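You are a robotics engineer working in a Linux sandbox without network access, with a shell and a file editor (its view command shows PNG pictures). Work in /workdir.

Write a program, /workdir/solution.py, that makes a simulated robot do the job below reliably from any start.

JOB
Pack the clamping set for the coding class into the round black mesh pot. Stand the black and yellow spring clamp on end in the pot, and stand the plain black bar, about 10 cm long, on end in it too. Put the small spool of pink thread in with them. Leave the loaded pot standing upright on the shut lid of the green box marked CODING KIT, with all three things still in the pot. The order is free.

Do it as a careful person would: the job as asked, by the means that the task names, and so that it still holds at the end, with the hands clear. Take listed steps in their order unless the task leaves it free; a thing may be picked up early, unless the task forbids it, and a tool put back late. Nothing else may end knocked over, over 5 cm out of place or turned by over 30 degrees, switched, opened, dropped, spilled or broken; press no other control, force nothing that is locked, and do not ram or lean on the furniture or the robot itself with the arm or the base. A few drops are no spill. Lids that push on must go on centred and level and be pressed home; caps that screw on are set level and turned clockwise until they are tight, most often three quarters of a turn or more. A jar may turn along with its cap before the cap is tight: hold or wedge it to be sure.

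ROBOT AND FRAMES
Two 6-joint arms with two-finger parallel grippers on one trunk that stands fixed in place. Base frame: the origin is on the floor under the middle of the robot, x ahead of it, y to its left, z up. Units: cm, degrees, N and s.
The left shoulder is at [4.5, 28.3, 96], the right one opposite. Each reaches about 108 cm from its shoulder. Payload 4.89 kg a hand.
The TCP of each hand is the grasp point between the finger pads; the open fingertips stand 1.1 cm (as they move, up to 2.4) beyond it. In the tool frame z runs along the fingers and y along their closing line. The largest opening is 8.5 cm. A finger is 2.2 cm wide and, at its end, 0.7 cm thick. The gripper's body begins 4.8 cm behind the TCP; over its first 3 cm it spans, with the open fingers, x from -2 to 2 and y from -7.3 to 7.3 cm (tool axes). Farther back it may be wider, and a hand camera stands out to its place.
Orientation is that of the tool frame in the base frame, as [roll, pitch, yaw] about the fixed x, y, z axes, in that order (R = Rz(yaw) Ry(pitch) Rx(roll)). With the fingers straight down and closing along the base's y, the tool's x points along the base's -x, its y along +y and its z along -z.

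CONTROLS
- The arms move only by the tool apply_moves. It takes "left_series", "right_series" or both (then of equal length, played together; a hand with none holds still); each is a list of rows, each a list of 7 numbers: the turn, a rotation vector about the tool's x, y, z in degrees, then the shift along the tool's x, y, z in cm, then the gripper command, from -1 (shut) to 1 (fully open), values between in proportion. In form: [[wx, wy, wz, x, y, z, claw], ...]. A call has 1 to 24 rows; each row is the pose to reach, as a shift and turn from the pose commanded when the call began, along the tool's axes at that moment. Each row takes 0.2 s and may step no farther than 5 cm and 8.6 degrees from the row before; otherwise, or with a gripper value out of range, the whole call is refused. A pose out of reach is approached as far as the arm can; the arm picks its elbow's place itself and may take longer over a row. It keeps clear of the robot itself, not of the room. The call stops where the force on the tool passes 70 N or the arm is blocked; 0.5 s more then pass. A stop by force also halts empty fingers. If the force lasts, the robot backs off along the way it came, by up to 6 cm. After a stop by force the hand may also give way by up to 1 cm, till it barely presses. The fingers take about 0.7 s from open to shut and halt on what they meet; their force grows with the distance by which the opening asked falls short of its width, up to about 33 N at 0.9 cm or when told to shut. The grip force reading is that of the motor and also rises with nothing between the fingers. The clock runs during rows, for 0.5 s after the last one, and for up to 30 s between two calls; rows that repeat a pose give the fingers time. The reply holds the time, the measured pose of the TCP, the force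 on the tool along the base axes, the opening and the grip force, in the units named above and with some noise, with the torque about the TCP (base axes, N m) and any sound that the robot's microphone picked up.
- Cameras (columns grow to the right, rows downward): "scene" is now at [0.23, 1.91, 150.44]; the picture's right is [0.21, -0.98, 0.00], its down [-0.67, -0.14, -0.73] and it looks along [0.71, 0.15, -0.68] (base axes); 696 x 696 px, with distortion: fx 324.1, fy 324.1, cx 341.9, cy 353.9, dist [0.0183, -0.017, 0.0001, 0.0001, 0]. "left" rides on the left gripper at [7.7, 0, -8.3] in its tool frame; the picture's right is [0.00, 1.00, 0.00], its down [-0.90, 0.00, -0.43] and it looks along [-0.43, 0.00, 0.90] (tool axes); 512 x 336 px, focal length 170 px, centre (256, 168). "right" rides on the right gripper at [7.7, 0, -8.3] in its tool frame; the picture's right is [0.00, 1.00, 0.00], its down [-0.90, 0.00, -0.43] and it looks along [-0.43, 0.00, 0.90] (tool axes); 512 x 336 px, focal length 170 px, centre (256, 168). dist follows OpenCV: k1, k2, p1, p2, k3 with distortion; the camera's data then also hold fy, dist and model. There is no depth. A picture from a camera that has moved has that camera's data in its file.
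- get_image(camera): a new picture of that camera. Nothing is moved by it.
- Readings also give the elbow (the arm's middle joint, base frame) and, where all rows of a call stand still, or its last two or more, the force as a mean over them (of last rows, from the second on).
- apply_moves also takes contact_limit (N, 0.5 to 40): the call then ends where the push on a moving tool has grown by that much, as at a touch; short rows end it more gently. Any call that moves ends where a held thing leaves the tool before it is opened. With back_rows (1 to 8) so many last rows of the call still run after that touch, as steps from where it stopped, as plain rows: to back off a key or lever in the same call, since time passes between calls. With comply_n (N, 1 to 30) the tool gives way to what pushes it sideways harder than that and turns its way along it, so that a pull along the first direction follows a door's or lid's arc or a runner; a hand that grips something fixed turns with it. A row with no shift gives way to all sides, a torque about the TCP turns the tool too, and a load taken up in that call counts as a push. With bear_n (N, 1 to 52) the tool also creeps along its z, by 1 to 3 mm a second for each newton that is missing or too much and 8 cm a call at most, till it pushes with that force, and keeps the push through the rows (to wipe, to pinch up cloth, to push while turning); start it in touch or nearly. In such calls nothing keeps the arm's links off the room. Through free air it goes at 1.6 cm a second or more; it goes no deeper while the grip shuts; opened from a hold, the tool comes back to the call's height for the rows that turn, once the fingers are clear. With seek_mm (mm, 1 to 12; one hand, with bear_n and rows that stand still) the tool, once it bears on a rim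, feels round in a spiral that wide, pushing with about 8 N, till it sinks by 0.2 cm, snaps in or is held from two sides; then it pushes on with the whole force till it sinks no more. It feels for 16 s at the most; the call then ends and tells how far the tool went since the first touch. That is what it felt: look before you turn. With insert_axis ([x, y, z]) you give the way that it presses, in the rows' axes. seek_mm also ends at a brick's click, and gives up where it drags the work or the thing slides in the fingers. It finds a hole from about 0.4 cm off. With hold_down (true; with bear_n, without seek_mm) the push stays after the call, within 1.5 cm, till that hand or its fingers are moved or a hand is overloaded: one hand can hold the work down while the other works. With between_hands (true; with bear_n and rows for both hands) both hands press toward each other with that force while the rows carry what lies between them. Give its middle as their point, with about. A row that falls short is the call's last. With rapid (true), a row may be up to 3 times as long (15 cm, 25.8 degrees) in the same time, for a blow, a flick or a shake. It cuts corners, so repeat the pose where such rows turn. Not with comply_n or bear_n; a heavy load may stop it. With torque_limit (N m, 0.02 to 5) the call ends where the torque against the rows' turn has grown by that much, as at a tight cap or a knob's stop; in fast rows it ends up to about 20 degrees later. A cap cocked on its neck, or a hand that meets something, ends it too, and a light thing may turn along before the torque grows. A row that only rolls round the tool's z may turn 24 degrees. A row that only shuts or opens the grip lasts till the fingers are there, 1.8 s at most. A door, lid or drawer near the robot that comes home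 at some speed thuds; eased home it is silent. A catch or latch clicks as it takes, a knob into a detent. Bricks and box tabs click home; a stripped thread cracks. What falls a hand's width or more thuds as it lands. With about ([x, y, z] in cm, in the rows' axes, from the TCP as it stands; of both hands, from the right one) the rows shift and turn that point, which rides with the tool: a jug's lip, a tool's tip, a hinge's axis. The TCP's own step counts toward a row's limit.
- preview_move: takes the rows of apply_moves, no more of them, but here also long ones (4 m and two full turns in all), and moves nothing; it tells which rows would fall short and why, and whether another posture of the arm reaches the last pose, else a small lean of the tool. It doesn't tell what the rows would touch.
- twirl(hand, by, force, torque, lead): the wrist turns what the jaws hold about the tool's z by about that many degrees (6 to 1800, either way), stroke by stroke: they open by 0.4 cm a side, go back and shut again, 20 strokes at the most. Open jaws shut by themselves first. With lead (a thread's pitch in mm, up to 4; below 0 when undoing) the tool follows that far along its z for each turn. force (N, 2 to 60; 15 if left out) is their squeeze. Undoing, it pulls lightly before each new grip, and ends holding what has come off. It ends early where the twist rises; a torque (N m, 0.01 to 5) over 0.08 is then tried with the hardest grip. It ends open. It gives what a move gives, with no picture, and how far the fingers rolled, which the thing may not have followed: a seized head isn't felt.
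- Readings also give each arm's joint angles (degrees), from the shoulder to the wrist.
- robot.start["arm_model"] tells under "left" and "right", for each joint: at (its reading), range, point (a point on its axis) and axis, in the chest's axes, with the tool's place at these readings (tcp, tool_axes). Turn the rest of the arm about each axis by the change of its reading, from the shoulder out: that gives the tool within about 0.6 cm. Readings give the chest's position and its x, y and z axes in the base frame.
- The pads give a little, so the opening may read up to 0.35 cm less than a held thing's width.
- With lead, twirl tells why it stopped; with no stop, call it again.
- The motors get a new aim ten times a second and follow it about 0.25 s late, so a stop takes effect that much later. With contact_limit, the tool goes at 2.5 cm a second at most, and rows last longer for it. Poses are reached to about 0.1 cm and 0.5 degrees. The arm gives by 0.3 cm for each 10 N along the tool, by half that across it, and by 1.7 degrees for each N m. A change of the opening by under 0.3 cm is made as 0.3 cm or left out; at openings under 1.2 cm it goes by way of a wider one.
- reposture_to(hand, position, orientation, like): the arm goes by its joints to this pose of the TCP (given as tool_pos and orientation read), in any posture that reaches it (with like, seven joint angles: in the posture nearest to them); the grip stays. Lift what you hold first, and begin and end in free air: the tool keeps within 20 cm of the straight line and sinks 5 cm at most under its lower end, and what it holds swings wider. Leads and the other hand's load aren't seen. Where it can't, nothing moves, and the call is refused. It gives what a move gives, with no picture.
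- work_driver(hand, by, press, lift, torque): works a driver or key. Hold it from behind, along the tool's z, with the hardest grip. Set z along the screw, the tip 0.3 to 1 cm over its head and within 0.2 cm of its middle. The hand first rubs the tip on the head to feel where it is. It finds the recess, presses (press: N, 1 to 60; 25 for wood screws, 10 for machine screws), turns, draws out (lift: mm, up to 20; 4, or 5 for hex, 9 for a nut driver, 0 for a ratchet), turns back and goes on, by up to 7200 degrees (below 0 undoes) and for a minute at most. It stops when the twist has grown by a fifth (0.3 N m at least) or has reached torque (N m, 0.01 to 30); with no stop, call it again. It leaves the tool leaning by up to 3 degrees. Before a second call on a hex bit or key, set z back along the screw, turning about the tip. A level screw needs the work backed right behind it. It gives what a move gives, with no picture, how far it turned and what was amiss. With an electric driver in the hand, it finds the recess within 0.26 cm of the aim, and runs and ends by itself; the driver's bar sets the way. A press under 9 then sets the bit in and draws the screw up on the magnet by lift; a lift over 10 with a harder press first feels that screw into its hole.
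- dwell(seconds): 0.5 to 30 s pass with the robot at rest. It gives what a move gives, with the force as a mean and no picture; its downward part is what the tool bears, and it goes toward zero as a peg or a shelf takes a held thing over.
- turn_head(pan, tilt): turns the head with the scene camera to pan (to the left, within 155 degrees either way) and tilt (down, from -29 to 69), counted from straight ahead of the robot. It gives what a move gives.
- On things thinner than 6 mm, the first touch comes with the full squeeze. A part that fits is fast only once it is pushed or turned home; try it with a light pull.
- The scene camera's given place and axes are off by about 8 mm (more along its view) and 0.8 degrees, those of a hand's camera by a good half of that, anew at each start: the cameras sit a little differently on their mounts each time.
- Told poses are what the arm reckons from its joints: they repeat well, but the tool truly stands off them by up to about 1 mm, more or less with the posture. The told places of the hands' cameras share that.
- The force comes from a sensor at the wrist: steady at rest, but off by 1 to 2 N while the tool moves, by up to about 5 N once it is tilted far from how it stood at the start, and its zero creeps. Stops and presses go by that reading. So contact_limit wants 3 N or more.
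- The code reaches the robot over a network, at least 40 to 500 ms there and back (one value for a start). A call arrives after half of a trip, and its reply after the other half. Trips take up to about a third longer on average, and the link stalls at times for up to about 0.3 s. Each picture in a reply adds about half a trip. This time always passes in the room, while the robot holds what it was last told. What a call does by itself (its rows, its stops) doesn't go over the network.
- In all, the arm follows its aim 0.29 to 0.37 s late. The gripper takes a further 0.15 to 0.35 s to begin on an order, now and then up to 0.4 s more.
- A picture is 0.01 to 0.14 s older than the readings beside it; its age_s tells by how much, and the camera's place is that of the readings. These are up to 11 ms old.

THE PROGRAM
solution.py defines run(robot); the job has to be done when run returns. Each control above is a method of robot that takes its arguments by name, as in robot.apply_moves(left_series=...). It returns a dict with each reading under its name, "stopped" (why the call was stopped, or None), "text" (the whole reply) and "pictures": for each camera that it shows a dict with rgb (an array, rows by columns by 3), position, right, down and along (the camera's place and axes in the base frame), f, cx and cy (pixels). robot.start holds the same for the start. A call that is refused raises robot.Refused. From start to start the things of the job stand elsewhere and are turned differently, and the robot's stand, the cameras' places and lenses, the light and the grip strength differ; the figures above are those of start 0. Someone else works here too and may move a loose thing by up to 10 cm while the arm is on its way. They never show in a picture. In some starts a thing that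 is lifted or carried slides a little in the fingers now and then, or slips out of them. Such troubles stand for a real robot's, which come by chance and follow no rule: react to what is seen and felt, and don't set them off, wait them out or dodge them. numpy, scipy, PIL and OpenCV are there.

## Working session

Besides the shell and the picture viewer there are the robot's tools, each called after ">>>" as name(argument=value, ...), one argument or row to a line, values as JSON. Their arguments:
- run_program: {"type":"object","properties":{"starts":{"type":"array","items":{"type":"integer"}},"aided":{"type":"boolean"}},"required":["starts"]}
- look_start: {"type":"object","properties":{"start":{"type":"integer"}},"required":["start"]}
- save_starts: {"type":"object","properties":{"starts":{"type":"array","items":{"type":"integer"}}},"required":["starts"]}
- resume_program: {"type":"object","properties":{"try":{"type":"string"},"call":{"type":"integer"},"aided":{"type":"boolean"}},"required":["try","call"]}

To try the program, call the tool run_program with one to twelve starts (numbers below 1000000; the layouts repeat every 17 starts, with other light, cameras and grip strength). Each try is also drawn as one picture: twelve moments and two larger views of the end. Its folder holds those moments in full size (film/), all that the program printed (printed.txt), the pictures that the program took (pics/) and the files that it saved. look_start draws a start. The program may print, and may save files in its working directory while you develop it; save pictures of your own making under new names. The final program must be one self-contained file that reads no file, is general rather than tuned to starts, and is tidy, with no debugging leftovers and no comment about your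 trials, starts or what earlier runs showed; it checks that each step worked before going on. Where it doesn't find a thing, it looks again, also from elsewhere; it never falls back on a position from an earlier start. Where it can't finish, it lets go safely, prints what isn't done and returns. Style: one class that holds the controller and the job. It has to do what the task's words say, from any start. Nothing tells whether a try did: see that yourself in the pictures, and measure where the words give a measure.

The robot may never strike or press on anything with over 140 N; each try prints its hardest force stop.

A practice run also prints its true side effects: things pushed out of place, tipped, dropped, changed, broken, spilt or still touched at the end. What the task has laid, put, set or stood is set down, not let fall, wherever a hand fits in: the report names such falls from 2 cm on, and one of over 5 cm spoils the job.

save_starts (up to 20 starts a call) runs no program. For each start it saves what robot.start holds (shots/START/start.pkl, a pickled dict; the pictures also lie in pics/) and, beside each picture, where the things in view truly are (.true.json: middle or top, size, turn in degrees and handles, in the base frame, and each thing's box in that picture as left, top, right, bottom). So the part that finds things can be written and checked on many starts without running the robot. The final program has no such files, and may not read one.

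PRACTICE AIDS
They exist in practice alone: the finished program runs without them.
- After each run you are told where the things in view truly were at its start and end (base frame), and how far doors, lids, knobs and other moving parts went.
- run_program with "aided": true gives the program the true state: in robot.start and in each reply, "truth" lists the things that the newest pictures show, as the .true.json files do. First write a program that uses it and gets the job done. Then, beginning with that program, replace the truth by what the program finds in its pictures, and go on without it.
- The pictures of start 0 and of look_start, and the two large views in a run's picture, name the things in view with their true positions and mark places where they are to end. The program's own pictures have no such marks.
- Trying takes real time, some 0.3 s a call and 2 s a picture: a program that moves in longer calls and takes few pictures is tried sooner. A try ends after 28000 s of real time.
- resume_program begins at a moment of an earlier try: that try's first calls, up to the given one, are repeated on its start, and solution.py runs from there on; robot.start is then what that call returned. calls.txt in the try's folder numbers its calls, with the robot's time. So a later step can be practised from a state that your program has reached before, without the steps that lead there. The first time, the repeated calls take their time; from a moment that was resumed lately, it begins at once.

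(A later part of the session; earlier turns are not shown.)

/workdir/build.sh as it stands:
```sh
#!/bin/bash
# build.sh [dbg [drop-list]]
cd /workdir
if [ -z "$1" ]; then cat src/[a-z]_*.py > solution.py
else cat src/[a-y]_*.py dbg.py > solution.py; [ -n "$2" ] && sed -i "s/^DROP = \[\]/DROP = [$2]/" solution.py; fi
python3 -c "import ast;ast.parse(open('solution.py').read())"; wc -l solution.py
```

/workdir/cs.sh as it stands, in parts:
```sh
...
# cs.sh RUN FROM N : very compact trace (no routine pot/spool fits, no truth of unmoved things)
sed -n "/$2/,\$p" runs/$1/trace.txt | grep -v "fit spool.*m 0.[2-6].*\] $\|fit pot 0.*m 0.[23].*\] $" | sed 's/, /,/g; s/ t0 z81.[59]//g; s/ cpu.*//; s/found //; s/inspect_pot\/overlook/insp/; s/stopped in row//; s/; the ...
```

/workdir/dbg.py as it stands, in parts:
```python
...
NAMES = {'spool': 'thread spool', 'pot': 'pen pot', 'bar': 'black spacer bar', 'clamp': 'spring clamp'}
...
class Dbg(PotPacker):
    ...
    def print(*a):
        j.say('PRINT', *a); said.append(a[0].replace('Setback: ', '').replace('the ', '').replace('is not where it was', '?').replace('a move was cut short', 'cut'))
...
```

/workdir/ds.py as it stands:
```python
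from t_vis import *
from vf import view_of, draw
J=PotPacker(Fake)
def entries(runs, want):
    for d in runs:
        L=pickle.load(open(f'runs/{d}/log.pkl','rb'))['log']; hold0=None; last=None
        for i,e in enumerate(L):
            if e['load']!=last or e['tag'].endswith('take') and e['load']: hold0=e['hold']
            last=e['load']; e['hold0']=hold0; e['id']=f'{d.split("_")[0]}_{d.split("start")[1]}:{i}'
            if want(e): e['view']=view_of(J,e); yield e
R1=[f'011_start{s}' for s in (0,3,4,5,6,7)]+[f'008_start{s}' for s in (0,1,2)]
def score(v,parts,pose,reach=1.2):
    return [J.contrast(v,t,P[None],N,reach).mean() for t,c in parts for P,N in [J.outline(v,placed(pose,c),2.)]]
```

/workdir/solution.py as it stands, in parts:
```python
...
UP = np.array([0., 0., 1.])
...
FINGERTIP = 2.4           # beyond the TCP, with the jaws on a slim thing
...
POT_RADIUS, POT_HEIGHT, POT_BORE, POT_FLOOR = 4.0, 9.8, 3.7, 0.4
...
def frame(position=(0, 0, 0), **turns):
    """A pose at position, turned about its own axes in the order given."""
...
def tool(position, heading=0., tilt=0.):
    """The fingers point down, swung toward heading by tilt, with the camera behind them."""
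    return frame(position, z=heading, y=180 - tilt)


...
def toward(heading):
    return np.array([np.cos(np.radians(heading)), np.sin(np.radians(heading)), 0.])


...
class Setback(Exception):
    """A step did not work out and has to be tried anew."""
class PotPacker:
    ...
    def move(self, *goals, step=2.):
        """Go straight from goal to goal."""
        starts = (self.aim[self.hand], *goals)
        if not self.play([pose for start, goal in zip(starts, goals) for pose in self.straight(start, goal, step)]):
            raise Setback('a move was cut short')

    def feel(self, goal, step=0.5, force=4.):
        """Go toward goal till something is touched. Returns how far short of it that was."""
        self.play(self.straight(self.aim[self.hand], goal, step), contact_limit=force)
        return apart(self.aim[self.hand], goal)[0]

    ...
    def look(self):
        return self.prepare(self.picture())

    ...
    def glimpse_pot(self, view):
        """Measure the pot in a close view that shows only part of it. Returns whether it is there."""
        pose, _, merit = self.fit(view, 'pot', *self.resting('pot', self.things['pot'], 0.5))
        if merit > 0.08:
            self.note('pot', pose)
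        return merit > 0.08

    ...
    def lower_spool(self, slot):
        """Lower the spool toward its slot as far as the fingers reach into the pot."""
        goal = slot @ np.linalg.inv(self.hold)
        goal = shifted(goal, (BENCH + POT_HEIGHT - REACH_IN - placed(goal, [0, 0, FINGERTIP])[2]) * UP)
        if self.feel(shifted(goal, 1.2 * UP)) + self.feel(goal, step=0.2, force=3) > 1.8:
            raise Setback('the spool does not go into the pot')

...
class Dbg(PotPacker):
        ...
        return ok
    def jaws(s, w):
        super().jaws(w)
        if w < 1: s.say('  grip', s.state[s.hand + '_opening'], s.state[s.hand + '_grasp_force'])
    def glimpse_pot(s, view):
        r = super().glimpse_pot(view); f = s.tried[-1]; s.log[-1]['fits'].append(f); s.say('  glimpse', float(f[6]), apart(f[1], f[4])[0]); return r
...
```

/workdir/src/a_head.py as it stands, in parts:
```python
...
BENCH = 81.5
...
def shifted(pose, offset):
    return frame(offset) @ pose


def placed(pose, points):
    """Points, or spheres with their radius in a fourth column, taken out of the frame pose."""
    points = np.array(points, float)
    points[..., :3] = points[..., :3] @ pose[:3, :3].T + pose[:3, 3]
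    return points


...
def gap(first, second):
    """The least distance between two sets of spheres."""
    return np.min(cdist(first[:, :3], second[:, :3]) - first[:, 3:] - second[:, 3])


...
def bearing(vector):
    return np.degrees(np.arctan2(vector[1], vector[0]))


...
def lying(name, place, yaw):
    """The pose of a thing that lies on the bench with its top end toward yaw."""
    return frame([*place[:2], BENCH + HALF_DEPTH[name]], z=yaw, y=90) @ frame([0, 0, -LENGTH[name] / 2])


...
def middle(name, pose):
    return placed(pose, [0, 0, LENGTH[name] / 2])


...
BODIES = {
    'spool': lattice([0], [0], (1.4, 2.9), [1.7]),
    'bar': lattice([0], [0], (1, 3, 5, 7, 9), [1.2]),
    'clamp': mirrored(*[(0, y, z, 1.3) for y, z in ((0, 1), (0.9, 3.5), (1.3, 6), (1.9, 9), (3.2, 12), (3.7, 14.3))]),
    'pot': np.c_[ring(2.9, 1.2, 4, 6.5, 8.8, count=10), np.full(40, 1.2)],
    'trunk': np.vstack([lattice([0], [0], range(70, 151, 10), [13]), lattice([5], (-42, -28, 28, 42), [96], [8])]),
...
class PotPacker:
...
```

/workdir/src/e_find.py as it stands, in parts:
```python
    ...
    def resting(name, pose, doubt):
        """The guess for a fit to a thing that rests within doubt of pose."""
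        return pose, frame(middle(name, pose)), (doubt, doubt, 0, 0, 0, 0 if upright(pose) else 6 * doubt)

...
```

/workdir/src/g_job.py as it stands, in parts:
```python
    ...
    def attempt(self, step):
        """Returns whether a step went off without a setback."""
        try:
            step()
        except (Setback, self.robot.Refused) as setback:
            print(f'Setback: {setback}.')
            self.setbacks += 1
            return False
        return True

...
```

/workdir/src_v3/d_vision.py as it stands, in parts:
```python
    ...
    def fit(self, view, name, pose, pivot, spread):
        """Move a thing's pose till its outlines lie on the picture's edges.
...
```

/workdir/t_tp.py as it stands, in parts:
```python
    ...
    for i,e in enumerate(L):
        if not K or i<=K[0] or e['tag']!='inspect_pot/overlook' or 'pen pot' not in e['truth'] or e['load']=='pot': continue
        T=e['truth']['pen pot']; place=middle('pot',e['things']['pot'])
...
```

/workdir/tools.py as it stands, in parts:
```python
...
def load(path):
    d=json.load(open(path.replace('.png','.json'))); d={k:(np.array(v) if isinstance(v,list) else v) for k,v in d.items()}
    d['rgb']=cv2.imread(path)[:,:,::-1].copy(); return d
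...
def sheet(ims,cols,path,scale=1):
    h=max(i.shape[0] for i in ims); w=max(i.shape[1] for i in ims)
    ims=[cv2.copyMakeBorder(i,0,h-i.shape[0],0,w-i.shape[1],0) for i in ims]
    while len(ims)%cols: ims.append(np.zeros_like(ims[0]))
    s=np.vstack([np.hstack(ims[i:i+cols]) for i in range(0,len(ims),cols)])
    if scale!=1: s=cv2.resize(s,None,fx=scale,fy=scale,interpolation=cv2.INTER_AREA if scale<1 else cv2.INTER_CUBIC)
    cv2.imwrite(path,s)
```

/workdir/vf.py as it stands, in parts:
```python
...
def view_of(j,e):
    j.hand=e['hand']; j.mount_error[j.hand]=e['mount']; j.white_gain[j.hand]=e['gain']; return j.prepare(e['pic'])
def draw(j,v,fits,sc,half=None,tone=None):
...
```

>>> run_program(
  starts=[58,59,60,61,62,63,64,65,66,67,68,69],
  aided=true,
)

```text
start 58: the program ran to its end; ended at 364 s after 202 calls; force stops 0; side effects: none; picture: runs/027_start58/film.png
truly, at the start (base frame, cm): thread spool middle [51.0, 12.4, 83.6], turned -101.0 degrees; pen pot middle [63.4, 12.1, 86.4], turned -82.0 degrees; spring clamp middle [71.6, 28.0, 82.7], turned 72.0 degrees; black spacer bar middle [54.8, 3.3, 82.4], turned 7.0 degrees; kit box middle [92.0, 6.3, 103.4], turned -91.0 degrees
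truly, at the end (base frame, cm): thread spool middle [88.1, 4.7, 109.2], turned 76.0 degrees; pen pot middle [90.0, 5.8, 111.6], turned -32.0 degrees; spring clamp middle [92.3, 6.9, 114.7], turned -46.0 degrees; black spacer bar middle [89.2, 7.7, 112.1], turned -156.0 degrees; kit box middle [92.0, 6.3, 103.4], turned -91.0 degrees; lamp pouch middle [45.6, -50.2, 82.3], turned -48.0 degrees
truly, parts that move: spray bottle trigger turns from 0 (shut) to 20 (open) degrees: -0 at the start, -0 to -0 on the way, -0 at the end; science class set lid turns from 0 (shut) to 130 (open) degrees: -0 at the start, -0 to -0 on the way, -0 at the end; coding kit lid turns from 0 (shut) to 130 (open) degrees: -0 at the start, -0 to -0 on the way, -0 at the end; motors kit lid turns from 0 (shut) to 130 (open) degrees: -0 at the start, -0 to -0 on the way, -0 at the end; first circuits lid turns from 0 (shut) to 130 (open) degrees: -0 at the start, -0 to -0 on the way, -0 at the end; middle window handle turns from 0 (shut) to 110 (open) degrees: -0 at the start, -0 to -0 on the way, -0 at the end
spool ?. Done.

start 59: the program ran to its end; ended at 364 s after 213 calls; force stops 0; side effects: none; picture: runs/027_start59/film.png
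truly, at the start (base frame, cm): thread spool middle [56.1, -16.9, 83.6], turned -66.0 degrees; pen pot middle [65.4, 16.1, 86.4], turned 111.0 degrees; spring clamp middle [60.9, 39.9, 82.7], turned -21.0 degrees; black spacer bar middle [64.3, -9.7, 82.4], turned -164.0 degrees; kit box middle [92.0, 11.3, 103.4], turned -91.0 degrees
truly, at the end (base frame, cm): thread spool middle [89.3, 10.6, 108.5], turned -70.0 degrees; pen pot middle [90.4, 10.4, 111.6], turned 124.0 degrees; spring clamp middle [91.1, 7.9, 116.7], turned 172.0 degrees; black spacer bar middle [92.7, 11.4, 112.1], turned 119.0 degrees; kit box middle [92.0, 11.3, 103.4], turned -91.0 degrees; lamp pouch middle [45.6, -45.2, 82.3], turned -48.0 degrees; fan pouch middle [52.0, -57.1, 83.6], turned -60.0 degrees
truly, parts that move: spray bottle trigger turns from 0 (shut) to 20 (open) degrees: -0 at the start, -0 to -0 on the way, -0 at the end; science class set lid turns from 0 (shut) to 130 (open) degrees: -0 at the start, -0 to -0 on the way, -0 at the end; coding kit lid turns from 0 (shut) to 130 (open) degrees: -0 at the start, -0 to -0 on the way, -0 at the end; motors kit lid turns from 0 (shut) to 130 (open) degrees: -0 at the start, -0 to -0 on the way, -0 at the end; first circuits lid turns from 0 (shut) to 130 (open) degrees: -0 at the start, -0 to -0 on the way, -0 at the end; middle window handle turns from 0 (shut) to 110 (open) degrees: -0 at the start, -0 to -0 on the way, -0 at the end
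bar ?. clamp does not get to floor of pot. Done.

start 60: the program ran to its end; ended at 324 s after 155 calls; force stops 0; side effects: none; picture: runs/027_start60/film.png
truly, at the start (base frame, cm): thread spool middle [47.5, -24.5, 83.6], turned -24.0 degrees; pen pot middle [50.0, 7.7, 86.4], turned -157.0 degrees; spring clamp middle [48.7, 40.7, 82.7], turned 42.0 degrees; black spacer bar middle [60.5, -5.2, 82.4], turned 133.0 degrees; kit box middle [87.0, 11.3, 103.4], turned -91.0 degrees
truly, at the end (base frame, cm): thread spool middle [85.8, 12.1, 108.5], turned -168.0 degrees; pen pot middle [85.5, 11.0, 111.6], turned 126.0 degrees; spring clamp middle [85.7, 8.9, 114.7], turned -179.0 degrees; black spacer bar middle [87.6, 10.0, 114.7], turned -120.0 degrees; kit box middle [87.0, 11.3, 103.4], turned -91.0 degrees; lamp pouch middle [40.6, -45.2, 82.3], turned -48.0 degrees; fan pouch middle [47.0, -57.1, 83.6], turned -60.0 degrees; beeper pouch middle [46.6, -49.7, 82.2], turned -30.0 degrees; dial pouch middle [47.0, -59.0, 82.2], turned -52.0 degrees
truly, parts that move: spray bottle trigger turns from 0 (shut) to 20 (open) degrees: -0 at the start, -0 to -0 on the way, -0 at the end; science class set lid turns from 0 (shut) to 130 (open) degrees: -0 at the start, -0 to -0 on the way, -0 at the end; coding kit lid turns from 0 (shut) to 130 (open) degrees: -0 at the start, -0 to -0 on the way, -0 at the end; first circuits lid turns from 0 (shut) to 130 (open) degrees: -0 at the start, -0 to -0 on the way, -0 at the end; motors kit lid turns from 0 (shut) to 130 (open) degrees: -0 at the start, -0 to -0 on the way, -0 at the end; middle window handle turns from 0 (shut) to 110 (open) degrees: -0 at the start, -0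 to -0 on the way, -0 at the end
spool has slipped out. Done.

start 61: the program ran to its end; ended at 370 s after 221 calls; force stops 0; side effects: none; picture: runs/027_start61/film.png
truly, at the start (base frame, cm): thread spool middle [65.3, -6.2, 83.6], turned 98.0 degrees; pen pot middle [61.2, 14.9, 86.4], turned -138.0 degrees; spring clamp middle [70.8, 42.7, 82.7], turned -82.0 degrees; black spacer bar middle [53.2, -21.4, 82.4], turned 29.0 degrees; kit box middle [97.0, 11.3, 103.4], turned -91.0 degrees
truly, at the end (base frame, cm): thread spool middle [94.3, 10.5, 108.5], turned 16.0 degrees; pen pot middle [95.8, 10.6, 111.6], turned -145.0 degrees; spring clamp middle [95.5, 9.1, 116.9], turned -168.0 degrees; black spacer bar middle [97.7, 9.0, 112.1], turned -140.0 degrees; kit box middle [97.0, 11.3, 103.4], turned -91.0 degrees
truly, parts that move: science class set lid turns from 0 (shut) to 130 (open) degrees: -0 at the start, -0 to -0 on the way, -0 at the end; coding kit lid turns from 0 (shut) to 130 (open) degrees: -0 at the start, -0 to -0 on the way, -0 at the end; first circuits lid turns from 0 (shut) to 130 (open) degrees: -0 at the start, -0 to -0 on the way, -0 at the end; motors kit lid turns from 0 (shut) to 130 (open) degrees: -0 at the start, -0 to -0 on the way, -0 at the end; spray bottle trigger turns from 0 (shut) to 20 (open) degrees: -0 at the start, -0 to -0 on the way, -0 at the end; middle window handle turns from 0 (shut) to 110 (open) degrees: -0 at the start, -0 to -0 on the way, -0 at the end
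spool has slipped out. cut. clamp does not get to floor of pot. Done.

start 62: the program ran to its end; ended at 329 s after 175 calls; force stops 0; side effects: none; picture: runs/027_start62/film.png
truly, at the start (base frame, cm): thread spool middle [46.9, -17.0, 83.6], turned 158.0 degrees; pen pot middle [59.3, 2.7, 86.4], turned 99.0 degrees; spring clamp middle [59.1, 25.6, 82.7], turned 166.0 degrees; black spacer bar middle [69.3, -18.6, 82.4], turned 104.0 degrees; kit box middle [92.0, 6.3, 103.4], turned -91.0 degrees
truly, at the end (base frame, cm): thread spool middle [92.1, 4.8, 109.2], turned 124.0 degrees; pen pot middle [90.3, 5.6, 111.6], turned 113.0 degrees; spring clamp middle [90.4, 3.1, 114.8], turned -154.0 degrees; black spacer bar middle [91.3, 7.4, 112.1], turned 151.0 degrees; kit box middle [92.0, 6.3, 103.4], turned -91.0 degrees; lamp pouch middle [45.6, -50.2, 82.3], turned -48.0 degrees
truly, parts that move: spray bottle trigger turns from 0 (shut) to 20 (open) degrees: -0 at the start, -0 to -0 on the way, -0 at the end; science class set lid turns from 0 (shut) to 130 (open) degrees: -0 at the start, -0 to -0 on the way, -0 at the end; coding kit lid turns from 0 (shut) to 130 (open) degrees: -0 at the start, -0 to -0 on the way, -0 at the end; first circuits lid turns from 0 (shut) to 130 (open) degrees: -0 at the start, -0 to -0 on the way, -0 at the end; motors kit lid turns from 0 (shut) to 130 (open) degrees: -0 at the start, -0 to -0 on the way, -0 at the end; middle window handle turns from 0 (shut) to 110 (open) degrees: -0 at the start, -0 to -0 on the way, -0 at the end
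Done.

start 63: the program ran to its end; ended at 308 s after 152 calls; force stops 0; side effects: none; picture: runs/027_start63/film.png
truly, at the start (base frame, cm): thread spool middle [72.9, -2.1, 83.6], turned 133.0 degrees; pen pot middle [58.0, -6.3, 86.4], turned 145.0 degrees; spring clamp middle [58.6, 14.6, 82.7], turned 39.0 degrees; black spacer bar middle [77.4, -18.2, 82.4], turned -158.0 degrees; kit box middle [97.0, 1.3, 103.4], turned -91.0 degrees
truly, at the end (base frame, cm): thread spool middle [97.1, -0.2, 109.2], turned 112.0 degrees; pen pot middle [95.4, 1.2, 111.6], turned 147.0 degrees; spring clamp middle [95.7, -1.1, 114.7], turned -178.0 degrees; black spacer bar middle [97.4, 2.5, 112.1], turned 128.0 degrees; kit box middle [97.0, 1.2, 103.4], turned -91.0 degrees; lamp pouch middle [50.6, -55.2, 82.3], turned -48.0 degrees
truly, parts that move: science class set lid turns from 0 (shut) to 130 (open) degrees: -0 at the start, -0 to -0 on the way, -0 at the end; first circuits lid turns from 0 (shut) to 130 (open) degrees: -0 at the start, -0 to -0 on the way, -0 at the end; coding kit lid turns from 0 (shut) to 130 (open) degrees: -0 at the start, -0 to -0 on the way, -0 at the end; motors kit lid turns from 0 (shut) to 130 (open) degrees: -0 at the start, -0 to -0 on the way, -0 at the end; spray bottle trigger turns from 0 (shut) to 20 (open) degrees: -0 at the start, -0 to -0 on the way, -0 at the end; middle window handle turns from 0 (shut) to 110 (open) degrees: -0 at the start, -0 to -0 on the way, -0 at the end
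Done.

start 64: the program ran to its end; ended at 283 s after 151 calls; force stops 0; side effects: none; picture: runs/027_start64/film.png
truly, at the start (base frame, cm): thread spool middle [49.7, 6.9, 83.6], turned -152.0 degrees; pen pot middle [69.7, 5.1, 86.4], turned 6.0 degrees; spring clamp middle [57.7, 24.9, 82.7], turned -121.0 degrees; black spacer bar middle [68.5, -20.1, 82.4], turned 55.0 degrees; kit box middle [92.0, 6.3, 103.4], turned -91.0 degrees
truly, at the end (base frame, cm): thread spool middle [92.4, 4.8, 109.2], turned -170.0 degrees; pen pot middle [90.5, 5.4, 111.6], turned -9.0 degrees; spring clamp middle [90.3, 2.9, 114.7], turned -152.0 degrees; black spacer bar middle [91.3, 7.1, 112.1], turned -26.0 degrees; kit box middle [92.0, 6.3, 103.4], turned -91.0 degrees; lamp pouch middle [45.6, -50.2, 82.3], turned -48.0 degrees
truly, parts that move: spray bottle trigger turns from 0 (shut) to 20 (open) degrees: -0 at the start, -0 to -0 on the way, -0 at the end; science class set lid turns from 0 (shut) to 130 (open) degrees: -0 at the start, -0 to -0 on the way, -0 at the end; coding kit lid turns from 0 (shut) to 130 (open) degrees: -0 at the start, -0 to -0 on the way, -0 at the end; motors kit lid turns from 0 (shut) to 130 (open) degrees: -0 at the start, -0 to -0 on the way, -0 at the end; first circuits lid turns from 0 (shut) to 130 (open) degrees: -0 at the start, -0 to -0 on the way, -0 at the end; middle window handle turns from 0 (shut) to 110 (open) degrees: -0 at the start, -0 to -0 on the way, -0 at the end
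Done.

start 65: the program ran to its end; ended at 303 s after 159 calls; force stops 0; side effects: none; picture: runs/027_start65/film.png
truly, at the start (base frame, cm): thread spool middle [70.7, -2.0, 83.6], turned -1.0 degrees; pen pot middle [60.3, 3.3, 86.4], turned -27.0 degrees; spring clamp middle [57.5, 38.4, 82.7], turned 10.0 degrees; black spacer bar middle [72.5, -14.2, 82.4], turned -132.0 degrees; kit box middle [97.0, 1.3, 103.4], turned -91.0 degrees
truly, at the end (base frame, cm): thread spool middle [96.7, -0.9, 109.2], turned -125.0 degrees; pen pot middle [95.3, 0.3, 111.6], turned -28.0 degrees; spring clamp middle [94.5, -2.1, 114.7], turned -170.0 degrees; black spacer bar middle [96.8, 1.9, 112.1], turned 136.0 degrees; kit box middle [97.0, 1.3, 103.4], turned -91.0 degrees; lamp pouch middle [50.6, -55.2, 82.3], turned -48.0 degrees
truly, parts that move: spray bottle trigger turns from 0 (shut) to 20 (open) degrees: -0 at the start, -0 to -0 on the way, -0 at the end; science class set lid turns from 0 (shut) to 130 (open) degrees: -0 at the start, -0 to -0 on the way, -0 at the end; coding kit lid turns from 0 (shut) to 130 (open) degrees: -0 at the start, -0 to -0 on the way, -0 at the end; first circuits lid turns from 0 (shut) to 130 (open) degrees: -0 at the start, -0 to -0 on the way, -0 at the end; motors kit lid turns from 0 (shut) to 130 (open) degrees: -0 at the start, -0 to -0 on the way, -0 at the end; middle window handle turns from 0 (shut) to 110 (open) degrees: -0 at the start, -0 to -0 on the way, -0 at the end
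pot is off its place. Done.

start 66: the program ran to its end; ended at 455 s after 270 calls; force stops 0; side effects: none; picture: runs/027_start66/film.png
truly, at the start (base frame, cm): thread spool middle [75.6, 9.6, 83.6], turned 40.0 degrees; pen pot middle [73.5, -5.1, 86.4], turned 175.0 degrees; spring clamp middle [68.1, 23.4, 82.7], turned -9.0 degrees; black spacer bar middle [56.9, -4.7, 82.4], turned -99.0 degrees; kit box middle [97.0, 6.3, 103.4], turned -91.0 degrees
truly, at the end (base frame, cm): thread spool middle [97.8, 4.6, 109.2], turned 54.0 degrees; pen pot middle [95.7, 5.3, 111.6], turned -169.0 degrees; spring clamp middle [95.5, 2.8, 114.7], turned -159.0 degrees; black spacer bar middle [96.6, 6.9, 112.1], turned 150.0 degrees; kit box middle [97.0, 6.3, 103.4], turned -91.0 degrees
truly, parts that move: science class set lid turns from 0 (shut) to 130 (open) degrees: -0 at the start, -0 to -0 on the way, -0 at the end; motors kit lid turns from 0 (shut) to 130 (open) degrees: -0 at the start, -0 to -0 on the way, -0 at the end; coding kit lid turns from 0 (shut) to 130 (open) degrees: -0 at the start, -0 to -0 on the way, -0 at the end; first circuits lid turns from 0 (shut) to 130 (open) degrees: -0 at the start, -0 to -0 on the way, -0 at the end; spray bottle trigger turns from 0 (shut) to 20 (open) degrees: -0 at the start, -0 to -0 on the way, -0 at the end; middle window handle turns from 0 (shut) to 110 (open) degrees: -0 at the start, -0 to -0 on the way, -0 at the end
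jaws did not close on spool. spool ?. cut.x2 Done.

start 67: the program ran to its end; ended at 318 s after 182 calls; force stops 0; side effects: none; picture: runs/027_start67/film.png
truly, at the start (base frame, cm): thread spool middle [53.9, -11.6, 83.6], turned -42.0 degrees; pen pot middle [59.8, -2.5, 86.4], turned -73.0 degrees; spring clamp middle [49.3, 33.6, 82.7], turned -159.0 degrees; black spacer bar middle [63.5, -15.8, 82.4], turned 86.0 degrees; kit box middle [87.0, 1.3, 103.4], turned -91.0 degrees; spray bottle trigger middle [79.0, 17.7, 104.0], turned to -0.0 degrees (shut 0.0, open 20.0)
truly, at the end (base frame, cm): thread spool middle [87.1, -0.9, 109.2], turned -160.0 degrees; pen pot middle [85.3, 0.4, 111.6], turned -72.0 degrees; spring clamp middle [85.7, -1.7, 114.7], turned -173.0 degrees; black spacer bar middle [87.1, 2.0, 112.1], turned -42.0 degrees; kit box middle [87.0, 1.3, 103.4], turned -91.0 degrees; lamp pouch middle [40.6, -55.2, 82.3], turned -48.0 degrees; light sensor pouch middle [44.9, -47.0, 82.2], turned -119.0 degrees; beeper pouch middle [46.6, -59.8, 82.2], turned -30.0 degrees; fan pouch middle [47.0, -67.1, 83.6], turned -60.0 degrees; push switch pouch middle [51.2, -55.2, 82.4], turned -34.0 degrees
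truly, parts that move: spray bottle trigger turns from 0 (shut) to 20 (open) degrees: -0 at the start, -0 to -0 on the way, -0 at the end; science class set lid turns from 0 (shut) to 130 (open) degrees: -0 at the start, -0 to -0 on the way, -0 at the end; coding kit lid turns from 0 (shut) to 130 (open) degrees: -0 at the start, -0 to -0 on the way, -0 at the end; motors kit lid turns from 0 (shut) to 130 (open) degrees: -0 at the start, -0 to -0 on the way, -0 at the end; first circuits lid turns from 0 (shut) to 130 (open) degrees: -0 at the start, -0 to -0 on the way, -0 at the end; middle window handle turns from 0 (shut) to 110 (open) degrees: -0 at the start, -0 to -0 on the way, -0 at the end
spool ?. Done.

start 68: the program ran to its end; ended at 318 s after 150 calls; force stops 0; side effects: none; picture: runs/027_start68/film.png
truly, at the start (base frame, cm): thread spool middle [53.9, 17.3, 83.6], turned -173.0 degrees; pen pot middle [68.0, 9.0, 86.4], turned 110.0 degrees; spring clamp middle [51.9, 29.7, 82.7], turned -121.0 degrees; black spacer bar middle [58.9, -5.3, 82.4], turned -159.0 degrees; kit box middle [92.0, 11.3, 103.4], turned -91.0 degrees
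truly, at the end (base frame, cm): thread spool middle [92.3, 9.5, 109.2], turned 144.0 degrees; pen pot middle [90.9, 11.0, 111.6], turned 110.0 degrees; spring clamp middle [89.4, 8.9, 114.7], turned 172.0 degrees; black spacer bar middle [92.7, 12.3, 112.1], turned 127.0 degrees; kit box middle [92.0, 11.3, 103.4], turned -91.0 degrees; lamp pouch middle [45.6, -45.2, 82.3], turned -48.0 degrees; fan pouch middle [52.0, -57.1, 83.6], turned -60.0 degrees
truly, parts that move: spray bottle trigger turns from 0 (shut) to 20 (open) degrees: -0 at the start, -0 to -0 on the way, -0 at the end; science class set lid turns from 0 (shut) to 130 (open) degrees: -0 at the start, -0 to -0 on the way, -0 at the end; coding kit lid turns from 0 (shut) to 130 (open) degrees: -0 at the start, -0 to -0 on the way, -0 at the end; motors kit lid turns from 0 (shut) to 130 (open) degrees: -0 at the start, -0 to -0 on the way, -0 at the end; first circuits lid turns from 0 (shut) to 130 (open) degrees: -0 at the start, -0 to -0 on the way, -0 at the end; middle window handle turns from 0 (shut) to 110 (open) degrees: -0 at the start, -0 to -0 on the way, -0 at the end
Done.

start 69: the program ran to its end; ended at 327 s after 165 calls; force stops 0; side effects: none; picture: runs/027_start69/film.png
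truly, at the start (base frame, cm): thread spool middle [52.0, -18.7, 83.6], turned -100.0 degrees; pen pot middle [69.4, -3.4, 86.4], turned 159.0 degrees; spring clamp middle [60.0, 44.7, 82.7], turned -74.0 degrees; black spacer bar middle [65.5, -20.0, 82.4], turned -149.0 degrees; kit box middle [92.0, 1.3, 103.4], turned -91.0 degrees
truly, at the end (base frame, cm): thread spool middle [92.5, -0.5, 109.2], turned -143.0 degrees; pen pot middle [90.7, 0.8, 111.6], turned 171.0 degrees; spring clamp middle [89.4, -1.3, 114.7], turned 174.0 degrees; black spacer bar middle [91.9, 2.1, 112.1], turned -50.0 degrees; kit box middle [92.0, 1.3, 103.4], turned -91.0 degrees; lamp pouch middle [45.6, -55.2, 82.3], turned -48.0 degrees; light sensor pouch middle [49.9, -47.0, 82.2], turned -119.0 degrees
truly, parts that move: spray bottle trigger turns from 0 (shut) to 20 (open) degrees: -0 at the start, -0 to -0 on the way, -0 at the end; science class set lid turns from 0 (shut) to 130 (open) degrees: -0 at the start, -0 to -0 on the way, -0 at the end; coding kit lid turns from 0 (shut) to 130 (open) degrees: -0 at the start, -0 to -0 on the way, -0 at the end; motors kit lid turns from 0 (shut) to 130 (open) degrees: -0 at the start, -0 to -0 on the way, -0 at the end; first circuits lid turns from 0 (shut) to 130 (open) degrees: -0 at the start, -0 to -0 on the way, -0 at the end; middle window handle turns from 0 (shut) to 110 (open) degrees: -0 at the start, -0 to -0 on the way, -0 at the end
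pot ?. Done.
```

```bash
cd /workdir && for r in 027_start60 027_start61 024_start47 026_start51 027_start59; do echo $r; grep -A7 -m1 "insert/present" runs/$r/trace.txt | grep -v "fit pot" | sed 's/, /,/g; s/ t0 z81.[59]//g; s/found //; s/inspect_pot\/overlook/insp/; s/stopped in row//; s/; the commanded pose is now the measured one//; s/(.* hand): //; s/Setback: //; s/  */ /g' | cut -c1-150; done; echo; for r in runs/02[4-7]_*; do echo -n "$(grep -m1 -o 'insert spool:[^p]*' $r/trace.txt | sed 's/.*\] //') | "; done
```

```text
027_start60
 92.3 PIC 21 insert/present spool:[46.8,2.2,95.0] t0 z92.9 pot:[50.0,7.7,86.4]
 102.7 STOP right 11 the held thing left the tool short [0.06,0.0,0.02] F [-0.4,-0.5,-0.5] op 0.0 z 90.83
 105.1 PIC 22 insert spool:[48.8,7.5,83.3] t90 z81.5 pot:[50.0,7.6,86.4]
 107.2 PRINT the spool has slipped out.
 116.5 PIC 23 insp pot:[50.0,7.6,86.4]
 116.5 fit spool 11/22 [0.58,0.82,0.5] m 0.28 moved [1.43,1.89] err [0.13,0.18,0.0] 
027_start61
 74.2 PIC 21 insert/present spool:[58.3,9.6,95.4] t0 z93.2 pot:[61.2,14.9,86.4]
 83.0 STOP right 11 the held thing left the tool short [0.06,0.08,0.04] F [-1.1,0.7,1.4] op 0.0 z 90.85
 85.1 PIC 22 insert spool:[60.9,14.6,83.3] t90 z81.8 pot:[61.3,14.9,86.4]
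 86.4 PRINT the spool has slipped out.
 93.9 PIC 23 insp pot:[61.3,14.9,86.4]
 93.9 fit spool 1/22 [0.81,0.5,0.17] m 0.25 moved [0.5,0.0] err [-0.17,0.14,0.75] 
024_start47
 98.0 PIC 21 insert/present spool:[70.9,-1.0,95.3] t0 z93.2 pot:[69.7,5.1,86.4]
 111.0 STOP right 7 the held thing left the tool short [-0.01,-0.01,-0.04] F [1.9,1.4,-0.4] op 0.0 z 89.57
 111.0 PIC 22 insert spool:[69.5,6.4,83.3] t90 z81.8 pot:[69.7,5.1,86.4]
 113.2 PRINT the spool has slipped out.
 121.3 PIC 23 insp pot:[69.7,5.1,86.4]
 121.3 fit spool 4/22 [1.0,0.62,0.0] m 0.33 moved [0.45,0.0] err [-0.17,-0.13,0.75] 
026_start51
 74.0 PIC 21 insert/present spool:[63.1,4.9,95.0] t2 z92.8 pot:[68.0,9.0,86.4]
 85.9 STOP left touch short [-0.04,0.04,0.12] F [0.3,-1.4,-0.8] op 0.0 z 89.73
 85.9 PIC 22 insert spool:[68.0,10.0,83.3] t90 z81.5 pot:[68.0,9.0,86.4]
 87.4 PRINT the spool has slipped out.
 95.7 PIC 23 insp pot:[68.0,9.0,86.4]
 95.7 fit spool 5/22 [0.9,0.58,0.0] m 0.35 moved [0.92,0.0] err [-0.38,0.19,0.75] 
027_start59
 73.2 PIC 21 insert/present spool:[62.4,10.9,95.3] t0 z93.1 pot:[65.4,16.1,86.4]
 84.9 STOP left touch short [-0.03,0.04,0.12] F [0.0,0.5,0.5] op 2.77 z 89.73
 84.9 PIC 22 insert spool:[66.8,14.8,85.9] t0 z83.7 pot:[65.4,16.1,86.4]
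 86.3 glimpse 0.22 0.08
 92.2 PIC 23 insp spool:[64.3,16.3,83.3] t90 z81.7 pot:[65.4,16.1,86.4]
 92.2 fit spool 10/22 [0.52,0.73,0.17] m 0.27 moved [1.37,0.67] err [0.29,-0.16,0.0] 

t0 z83.8  | t90 z81.8  | t0 z84.0  | t0 z83.9  | t0 z83.9  | t0 z84.0  | t0 z83.9  | t1 z83.9  | t0 z83.8  | t1 z83.9  | t0 z83.9  | t0 z84.0  | t0 z83.9  | t0 z81.9  | t1 z83.8  | t1 z84.0  | t0 z83.9  | t1 z83.9  | t90 z81.5  | t0 z83.9  |  | t0 z83.9  | t0 z83.7  | t90 z81.5  | t90 z81.8  | t0 z83.9  | t0 z83.9  | t1 z83.9  | t0 z84.0  | t0 z83.9  | t0 z83.9  | t0 z83.8  | t0 z83.9  | 
```

```bash
cd /workdir && python3 - <<'EOF'
from ds import *
out=[]
for d,i in (('027_start60',22),('027_start61',22),('024_start47',22),('027_start59',22),('027_start60',23),('027_start61',23),('024_start47',23),('027_start59',23)):
    L=pickle.load(open(f'runs/{d}/log.pkl','rb'))['log']; e=L[i]; J=PotPacker(Fake); v=view_of(J,e)
    if i==22:
        im=cv2.getRectSubPix(draw(J,v,[],2),(340,340),(512,400)); a=e['aim']; P=e['truth']['pen pot']
        print(d,e['hand'],'tip rel pot',np.round(placed(a,[0,0,2.4])-P['centre'],2),'heading',round(bearing(-a[:3,0])),'est pot err',np.round(e['things']['pot'][:2,3]-P['centre'][:2],2), 'tilt',P['tilt'], 'spool in tool',np.round(placed(np.linalg.inv(L[21]['aim']),L[21]['truth']['thread spool']['centre']),2), np.round(middle('spool',L[21]['hold']),2))
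    else: im=draw(J,v,[('spool',[f for f in e['fits'] if f[0]=='spool'][0][4])],4,42.5)
    cv2.putText(im,f'{d[4:]} {i}',(5,18),0,.6,(0,0,255),2); out.append(im)
sheet(out,4,'v/a.png')
for d in ('027_start62','027_start63','027_start64','027_start65','027_start68','027_start69','026_start51'):
    L=pickle.load(open(f'runs/{d}/log.pkl','rb'))['log']; e=[e for e in L if e['tag']=='insert/present'][0]
    print(d,np.round(placed(np.linalg.inv(e['aim']),e['truth']['thread spool']['centre']),2))
EOF
grep "grip 2" runs/02[4-7]*/trace.txt | sed 's/runs\/0//; s/\/trace.txt:.*grip//' | tr '\n' '|'
```

```text
027_start60 right tip rel pot [ 1.24 -1.34  0.9 ] heading -44 est pot err [-0.02 -0.12] tilt 0 spool in tool [0.2  0.09 4.11] [-0.01  0.    3.81]
027_start61 right tip rel pot [ 1.05 -1.17  0.9 ] heading -44 est pot err [-0.21  0.05] tilt 0 spool in tool [0.1  0.11 3.72] [-0.01 -0.    3.81]
024_start47 right tip rel pot [ 1.71 -0.16  0.86] heading -4 est pot err [-0.02 -0.03] tilt 0 spool in tool [ 0.09 -0.04  3.83] [-0.01 -0.    3.81]
027_start59 left tip rel pot [ 1.29 -1.2   1.02] heading -44 est pot err [ 0.07 -0.02] tilt 0 spool in tool [0.23 0.03 3.79] [-0.01  0.    3.81]
027_start62 [ 0.08 -0.04  3.83]
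027_start63 [ 0.06 -0.06  3.84]
027_start64 [ 0.16 -0.03  3.81]
027_start65 [ 0.27 -0.01  3.78]
027_start68 [0.25 0.02 3.79]
027_start69 [ 0.27 -0.02  3.78]
026_start51 [ 0.07 -0.06  4.15]
24_start46 2.76 41.1|24_start46 2.76 40.7|24_start46 2.76 40.9|24_start46 2.76 41.0|24_start47 2.76 40.9|24_start48 2.77 22.3|24_start49 2.76 37.5|24_start50 2.76 29.0|24_start51 2.76 44.0|24_start52 2.76 30.9|24_start53 2.81 43.2|24_start54 2.77 41.8|24_start55 2.77 40.7|24_start56 2.75 42.0|24_start57 2.77 34.0|25_start48 2.77 21.7|25_start51 2.8 44.4|25_start52 2.76 30.3|25_start53 2.81 42.3|25_start54 2.77 41.9|25_start56 2.75 41.6|26_start51 2.76 43.5|26_start52 2.76 30.4|27_start58 2.81 26.7|27_start59 2.77 32.6|27_start60 2.76 30.6|27_start61 2.76 27.5|27_start62 2.79 22.6|27_start63 2.75 26.3|27_start64 2.75 42.7|27_start65 2.77 38.5|27_start66 2.76 20.6|27_start67 2.76 35.6|27_start68 2.75 26.3|27_start69 2.75 23.9|
```

View /workdir/v/a.png

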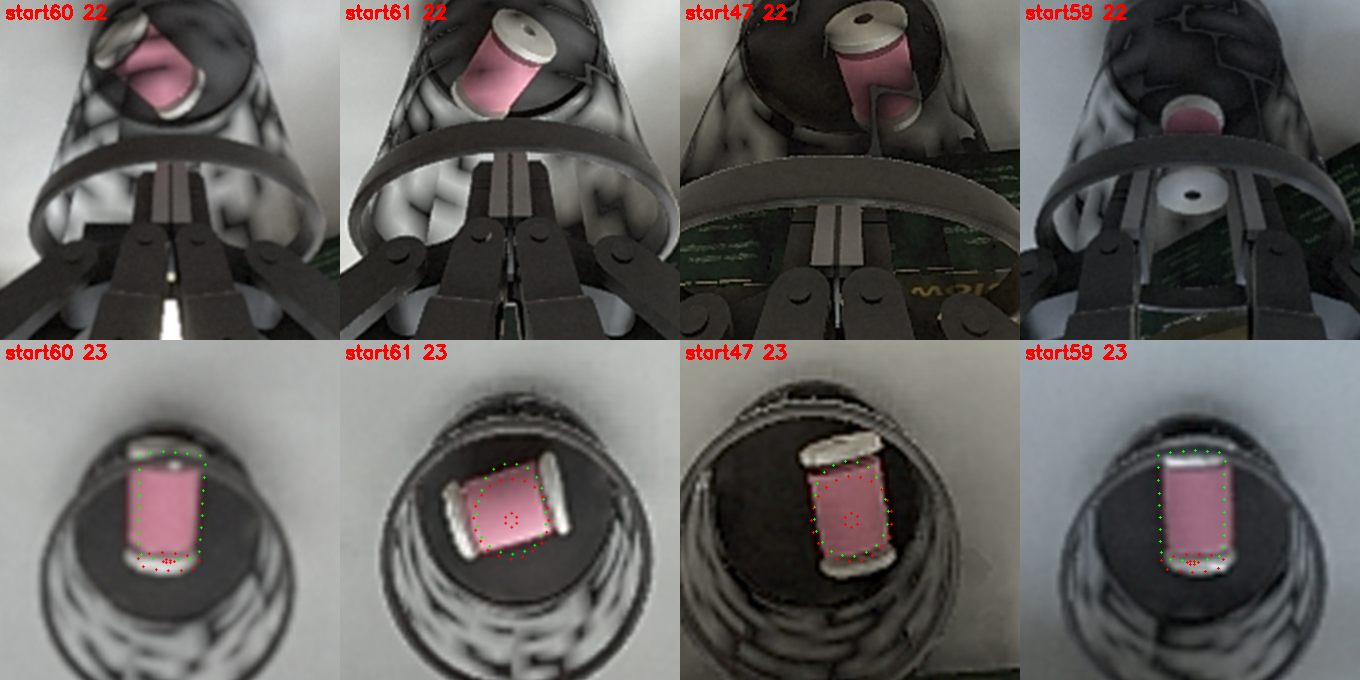

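```bash
cd /workdir && ./build.sh dbg && python3 - <<'EOF'
s=open('/workdir/solution.py').read()
s=s.replace("    def jaws(s, w):","""    def lower_spool(s, slot):
        top = s.aim[s.hand]; tip = frame([0, 0, FINGERTIP]); res = []
        for tilt, r in ((16, 1.75), (22, 1.75), (28, 1.75), (16, 1.2), (22, 1.3), (10, 0.8)):
            p = s.things['pot']; h = bearing(slot[:3, 0])
            g = lambda d: tool(p[:3, 3] + r * toward(h) + (POT_HEIGHT - d) * UP, h, tilt) @ np.linalg.inv(tip)
            s.move(g(1), step=1); s.feel(g(3)); short = s.feel(g(5.8), step=0.15, force=3)
            res.append(f"{tilt}/{r}: {5.8 - short:.2f} F{s.state[s.hand + '_contact_force']}")
            s.move(g(1), step=1); s.glimpse_pot(s.look())
        builtins.print(res); s.setbacks = 99; raise Setback('end')
    def jaws(s, w):""")
open('/workdir/solution.py','w').write(s)
EOF
```

```text
1391 solution.py
```

>>> run_program(
  starts=[63],
  aided=true,
)

```text
start 63: the program ran to its end; ended at 213 s after 130 calls; force stops 0; side effects: none; picture: runs/028_start63/film.png
truly, at the start (base frame, cm): thread spool middle [72.9, -2.1, 83.6], turned 133.0 degrees; pen pot middle [58.0, -6.3, 86.4], turned 145.0 degrees; spring clamp middle [58.6, 14.6, 82.7], turned 39.0 degrees; black spacer bar middle [77.4, -18.2, 82.4], turned -158.0 degrees; kit box middle [97.0, 1.3, 103.4], turned -91.0 degrees
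truly, at the end (base frame, cm): thread spool middle [57.9, -19.9, 83.6], turned -167.0 degrees; pen pot middle [58.5, -6.8, 86.4], turned 144.0 degrees; spring clamp middle [58.6, 14.6, 82.7], turned 39.0 degrees; black spacer bar middle [77.4, -18.2, 82.4], turned -158.0 degrees; kit box middle [97.0, 1.3, 103.4], turned -91.0 degrees; lamp pouch middle [50.6, -55.2, 82.3], turned -48.0 degrees
truly, parts that move: science class set lid turns from 0 (shut) to 130 (open) degrees: -0 at the start, -0 to -0 on the way, -0 at the end; first circuits lid turns from 0 (shut) to 130 (open) degrees: -0 at the start, -0 to -0 on the way, -0 at the end; coding kit lid turns from 0 (shut) to 130 (open) degrees: -0 at the start, -0 to -0 on the way, -0 at the end; motors kit lid turns from 0 (shut) to 130 (open) degrees: -0 at the start, -0 to -0 on the way, -0 at the end; spray bottle trigger turns from 0 (shut) to 20 (open) degrees: -0 at the start, -0 to -0 on the way, -0 at the end
['16/1.75: 3.93 F[-0.4, -0.3, 0.2]', '22/1.75: 3.68 F[-0.4, -0.9, -0.1]', '28/1.75: 3.30 F[-0.2, -0.9, -0.5]', '16/1.2: 3.89 F[-0.5, -1.1, 0.1]', '22/1.3: 3.65 F[0.9, -0.7, 0.1]', '10/0.8: 4.06 F[-0.3, -0.3, 0.7]']
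spool ?. end. Not done: spool is not in pot; bar is not in pot; clamp is not in pot; pot does not stand on lid.
```

```bash
cd /workdir && cat > t_sd.py <<'EOF'
from ds import *
import glob
n=0
for d in sorted(glob.glob('runs/02[2-7]*/log.pkl')):
    L=pickle.load(open(d,'rb'))['log']; prev=None; out=[]
    for e in L:
        if not e['load'] or NAMES[e['load']] not in e['truth'] or e['opening']<1: prev=None if not e['load'] else prev; continue
        T=e['truth'][NAMES[e['load']]]; c=placed(np.linalg.inv(e['aim']),T['centre'])
        if e['load']=='spool' and not prev: prev=('spool',middle('spool',e['hold'])*[0,0,1]+c*[1,1,0])
        if prev and prev[0]==e['load'] and e['load']!='clamp':
            n+=1; dd=np.linalg.norm(c-prev[1])
            if 0.17<dd<3: out.append(f"{e['load'][0]}@{e['tag'][-7:]}{np.round(c-prev[1],1)[[0,2]].tolist()}")
        prev=(e['load'],c)
    if out: print(d[5:-8],*out)
print(n)
EOF
python3 t_sd.py | sed 's/, /,/g' | cut -c1-200
```

```text
022_start36 b@present[0.2,0.1]
022_start37 s@present[-0.3,0.5] b@verlook[0.0,-0.1]
022_start39 b@verlook[-0.2,-0.1] b@present[-0.0,-0.1] b@insert[-0.0,0.2]
022_start41 s@insert[-0.0,-0.2]
022_start42 s@insert[-0.2,-0.0]
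022_start44 s@present[0.0,0.1] s@insert[-0.0,-0.2] b@present[0.1,-0.1]
022_start45 b@verlook[0.3,-0.0] b@present[-0.1,-0.1]
023_start36 b@verlook[-0.2,0.4]
024_start47 b@verlook[0.1,0.2]
024_start49 b@verlook[0.0,-0.0] b@k/sweep[-0.1,0.1] b@k/sweep[-0.1,-0.1] b@k/sweep[-0.1,0.1] b@k/sweep[-0.1,-0.1] b@verlook[-0.2,0.1] b@verlook[0.2,-0.0] b@k/sweep[-0.2,0.2] b@k/sweep[-0.1,-0.1] b@k/s
024_start50 b@verlook[0.1,0.1] b@present[0.3,-0.1] b@insert[-0.2,-0.0]
024_start53 b@insert[0.2,0.0]
024_start55 b@t_aside[0.0,0.0] b@verlook[-0.2,0.0] b@insert[0.2,-0.2]
024_start56 b@verlook[0.0,0.2] b@present[0.1,-0.2]
025_start51 b@present[0.3,0.0] b@insert[-0.2,-0.0]
025_start53 b@verlook[0.1,0.2] b@insert[-0.1,-0.2]
025_start54 s@present[0.1,-0.1] b@verlook[0.0,0.1]
026_start51 s@present[0.1,0.4] b@verlook[-0.4,0.3]
027_start58 s@present[-0.0,0.1]
027_start59 b@verlook[0.2,-0.0] b@present[0.1,0.1]
027_start60 s@present[0.2,0.2] b@verlook[-0.2,0.2]
027_start62 b@verlook[-0.0,-0.1] b@present[-0.1,-0.1] b@insert[0.1,0.2]
027_start64 b@verlook[-0.0,0.1] b@present[-0.1,0.0]
027_start65 s@present[-0.1,0.1] b@verlook[0.0,-0.1] b@present[0.1,-0.2]
027_start66 b@verlook[-0.2,0.1] b@present[-0.2,0.1] b@insert[0.1,0.0]
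027_start67 s@insert[0.0,-0.2]
358
```

```bash
cd /workdir && ./build.sh dbg >/dev/null && cat > t_ls.py <<'EOF'
from ds import *
import glob
# 1. rolled fits in the pot
for d in sorted(glob.glob('runs/02[4-7]*/log.pkl')):
    L=pickle.load(open(d,'rb'))['log']; J=PotPacker(Fake); out=[]; k=0
    for i,e in enumerate(L):
        P=e['truth'].get('pen pot'); S=e['truth'].get('thread spool')
        if not e['tag'].startswith('inspect') or e['load'] or not P or not S or P['tilt']>10 or len(e['packed'])>2: continue
        if np.linalg.norm(np.subtract(S['centre'],P['centre'])[:2])>3.5: continue
        ly=45<S['tilt']<135; k+=not ly
        if not ly and k>1: continue
        v=view_of(J,e); foot=np.array(P['centre'])
        G=[J.resting('spool',shifted(lying('spool',foot+s*toward(y+90),y),0.4*UP),0.8) for y in range(0,180,30) for s in (-1,1)]
        f=max((J.fit(v,'rolled',*g) for g in G),key=lambda f:f[2])
        if ly: out.append(f"{i}:{f[1][0]:.2f} m{f[2]:.2f} e{np.linalg.norm(middle('spool',f[0])[:2]-S['centre'][:2]):.1f} y{(bearing(f[0][:3,2])-S['yaw']+45)%90-45:.0f}/{bearing(f[0][:3,2])%180:.0f}")
        elif f[1][0]>0.5: out.append(f"UP{i}:{f[1][0]:.2f} m{f[2]:.2f}")
    if out: print(d[5:-8],' | '.join(out[:6]),flush=True)
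# 2. geometry
rng=np.random.default_rng(0)
def poses():
    while True:
        a,b,y=rng.uniform(-1.3,1.3),rng.uniform(-1.7,1.7),rng.uniform(0,180)
        if np.hypot(abs(a)+2.15,abs(b)+1.38)<3.75: yield shifted(lying('spool',placed(frame(z=y),[a,b,0]),y),(0.4-BENCH)*UP)
g=poses(); S=[placed(next(g),BODIES['spool']) for _ in range(150)]
def clamp(h,w,r): return placed(frame(z=h)@frame([r*w,0,.4],y=-np.degrees(np.arctan((r-0.65)/9.4))*w),BODIES['clamp'])
def bar(a): return placed(frame(z=a)@frame([2.4,0,.4]),BODIES['bar'])
for rs,ds,H in (((1.8,),(37,),60),((1.8,2.35),(37,),60),((1.8,2.35),(0,20,37),60),((1.8,2.35),(0,20,37),90)):
    res=[]
    for s in S:
        res.append(max(min(gap(clamp(h,-1,r),s),gap(bar(h+d*k),s)) for h in range(-H,H+1,10) for r in rs for d in ds for k in (1,-1)))
    print(rs,ds,H,np.round(np.percentile(res,(5,25,50,75)),2))
EOF
python3 t_ls.py
```

```text
024_start47 23:0.96 m0.52 e0.2 y7/18 | 32:0.96 m0.52 e0.2 y-9/6
025_start52 56:1.00 m0.50 e0.2 y-1/2
026_start51 23:0.82 m0.49 e0.1 y5/56 | 30:0.96 m0.52 e0.1 y9/60 | 63:0.22 m0.46 e1.0 y-8/56 | 74:0.22 m0.45 e1.1 y-5/59 | 86:0.26 m0.46 e1.1 y-6/58 | 97:0.22 m0.45 e1.0 y-7/57
027_start59 23:0.75 m0.43 e0.4 y-2/1 | 26:0.71 m0.42 e0.2 y-2/91 | 43:0.71 m0.44 e0.6 y3/6
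027_start60 23:0.74 m0.41 e0.3 y1/179 | 30:0.70 m0.41 e0.6 y-4/174
027_start61 23:0.71 m0.41 e0.4 y7/22 | 30:0.92 m0.43 e0.1 y14/111 | 33:0.74 m0.41 e0.4 y-4/3
(1.8,) (37,) 60 [-1.65 -1.27 -1.06 -0.92]
(1.8, 2.35) (37,) 60 [-1.34 -0.91 -0.75 -0.62]
(1.8, 2.35) (0, 20, 37) 60 [-1.34 -0.9  -0.74 -0.6 ]
(1.8, 2.35) (0, 20, 37) 90 [-1.   -0.78 -0.69 -0.57]
```

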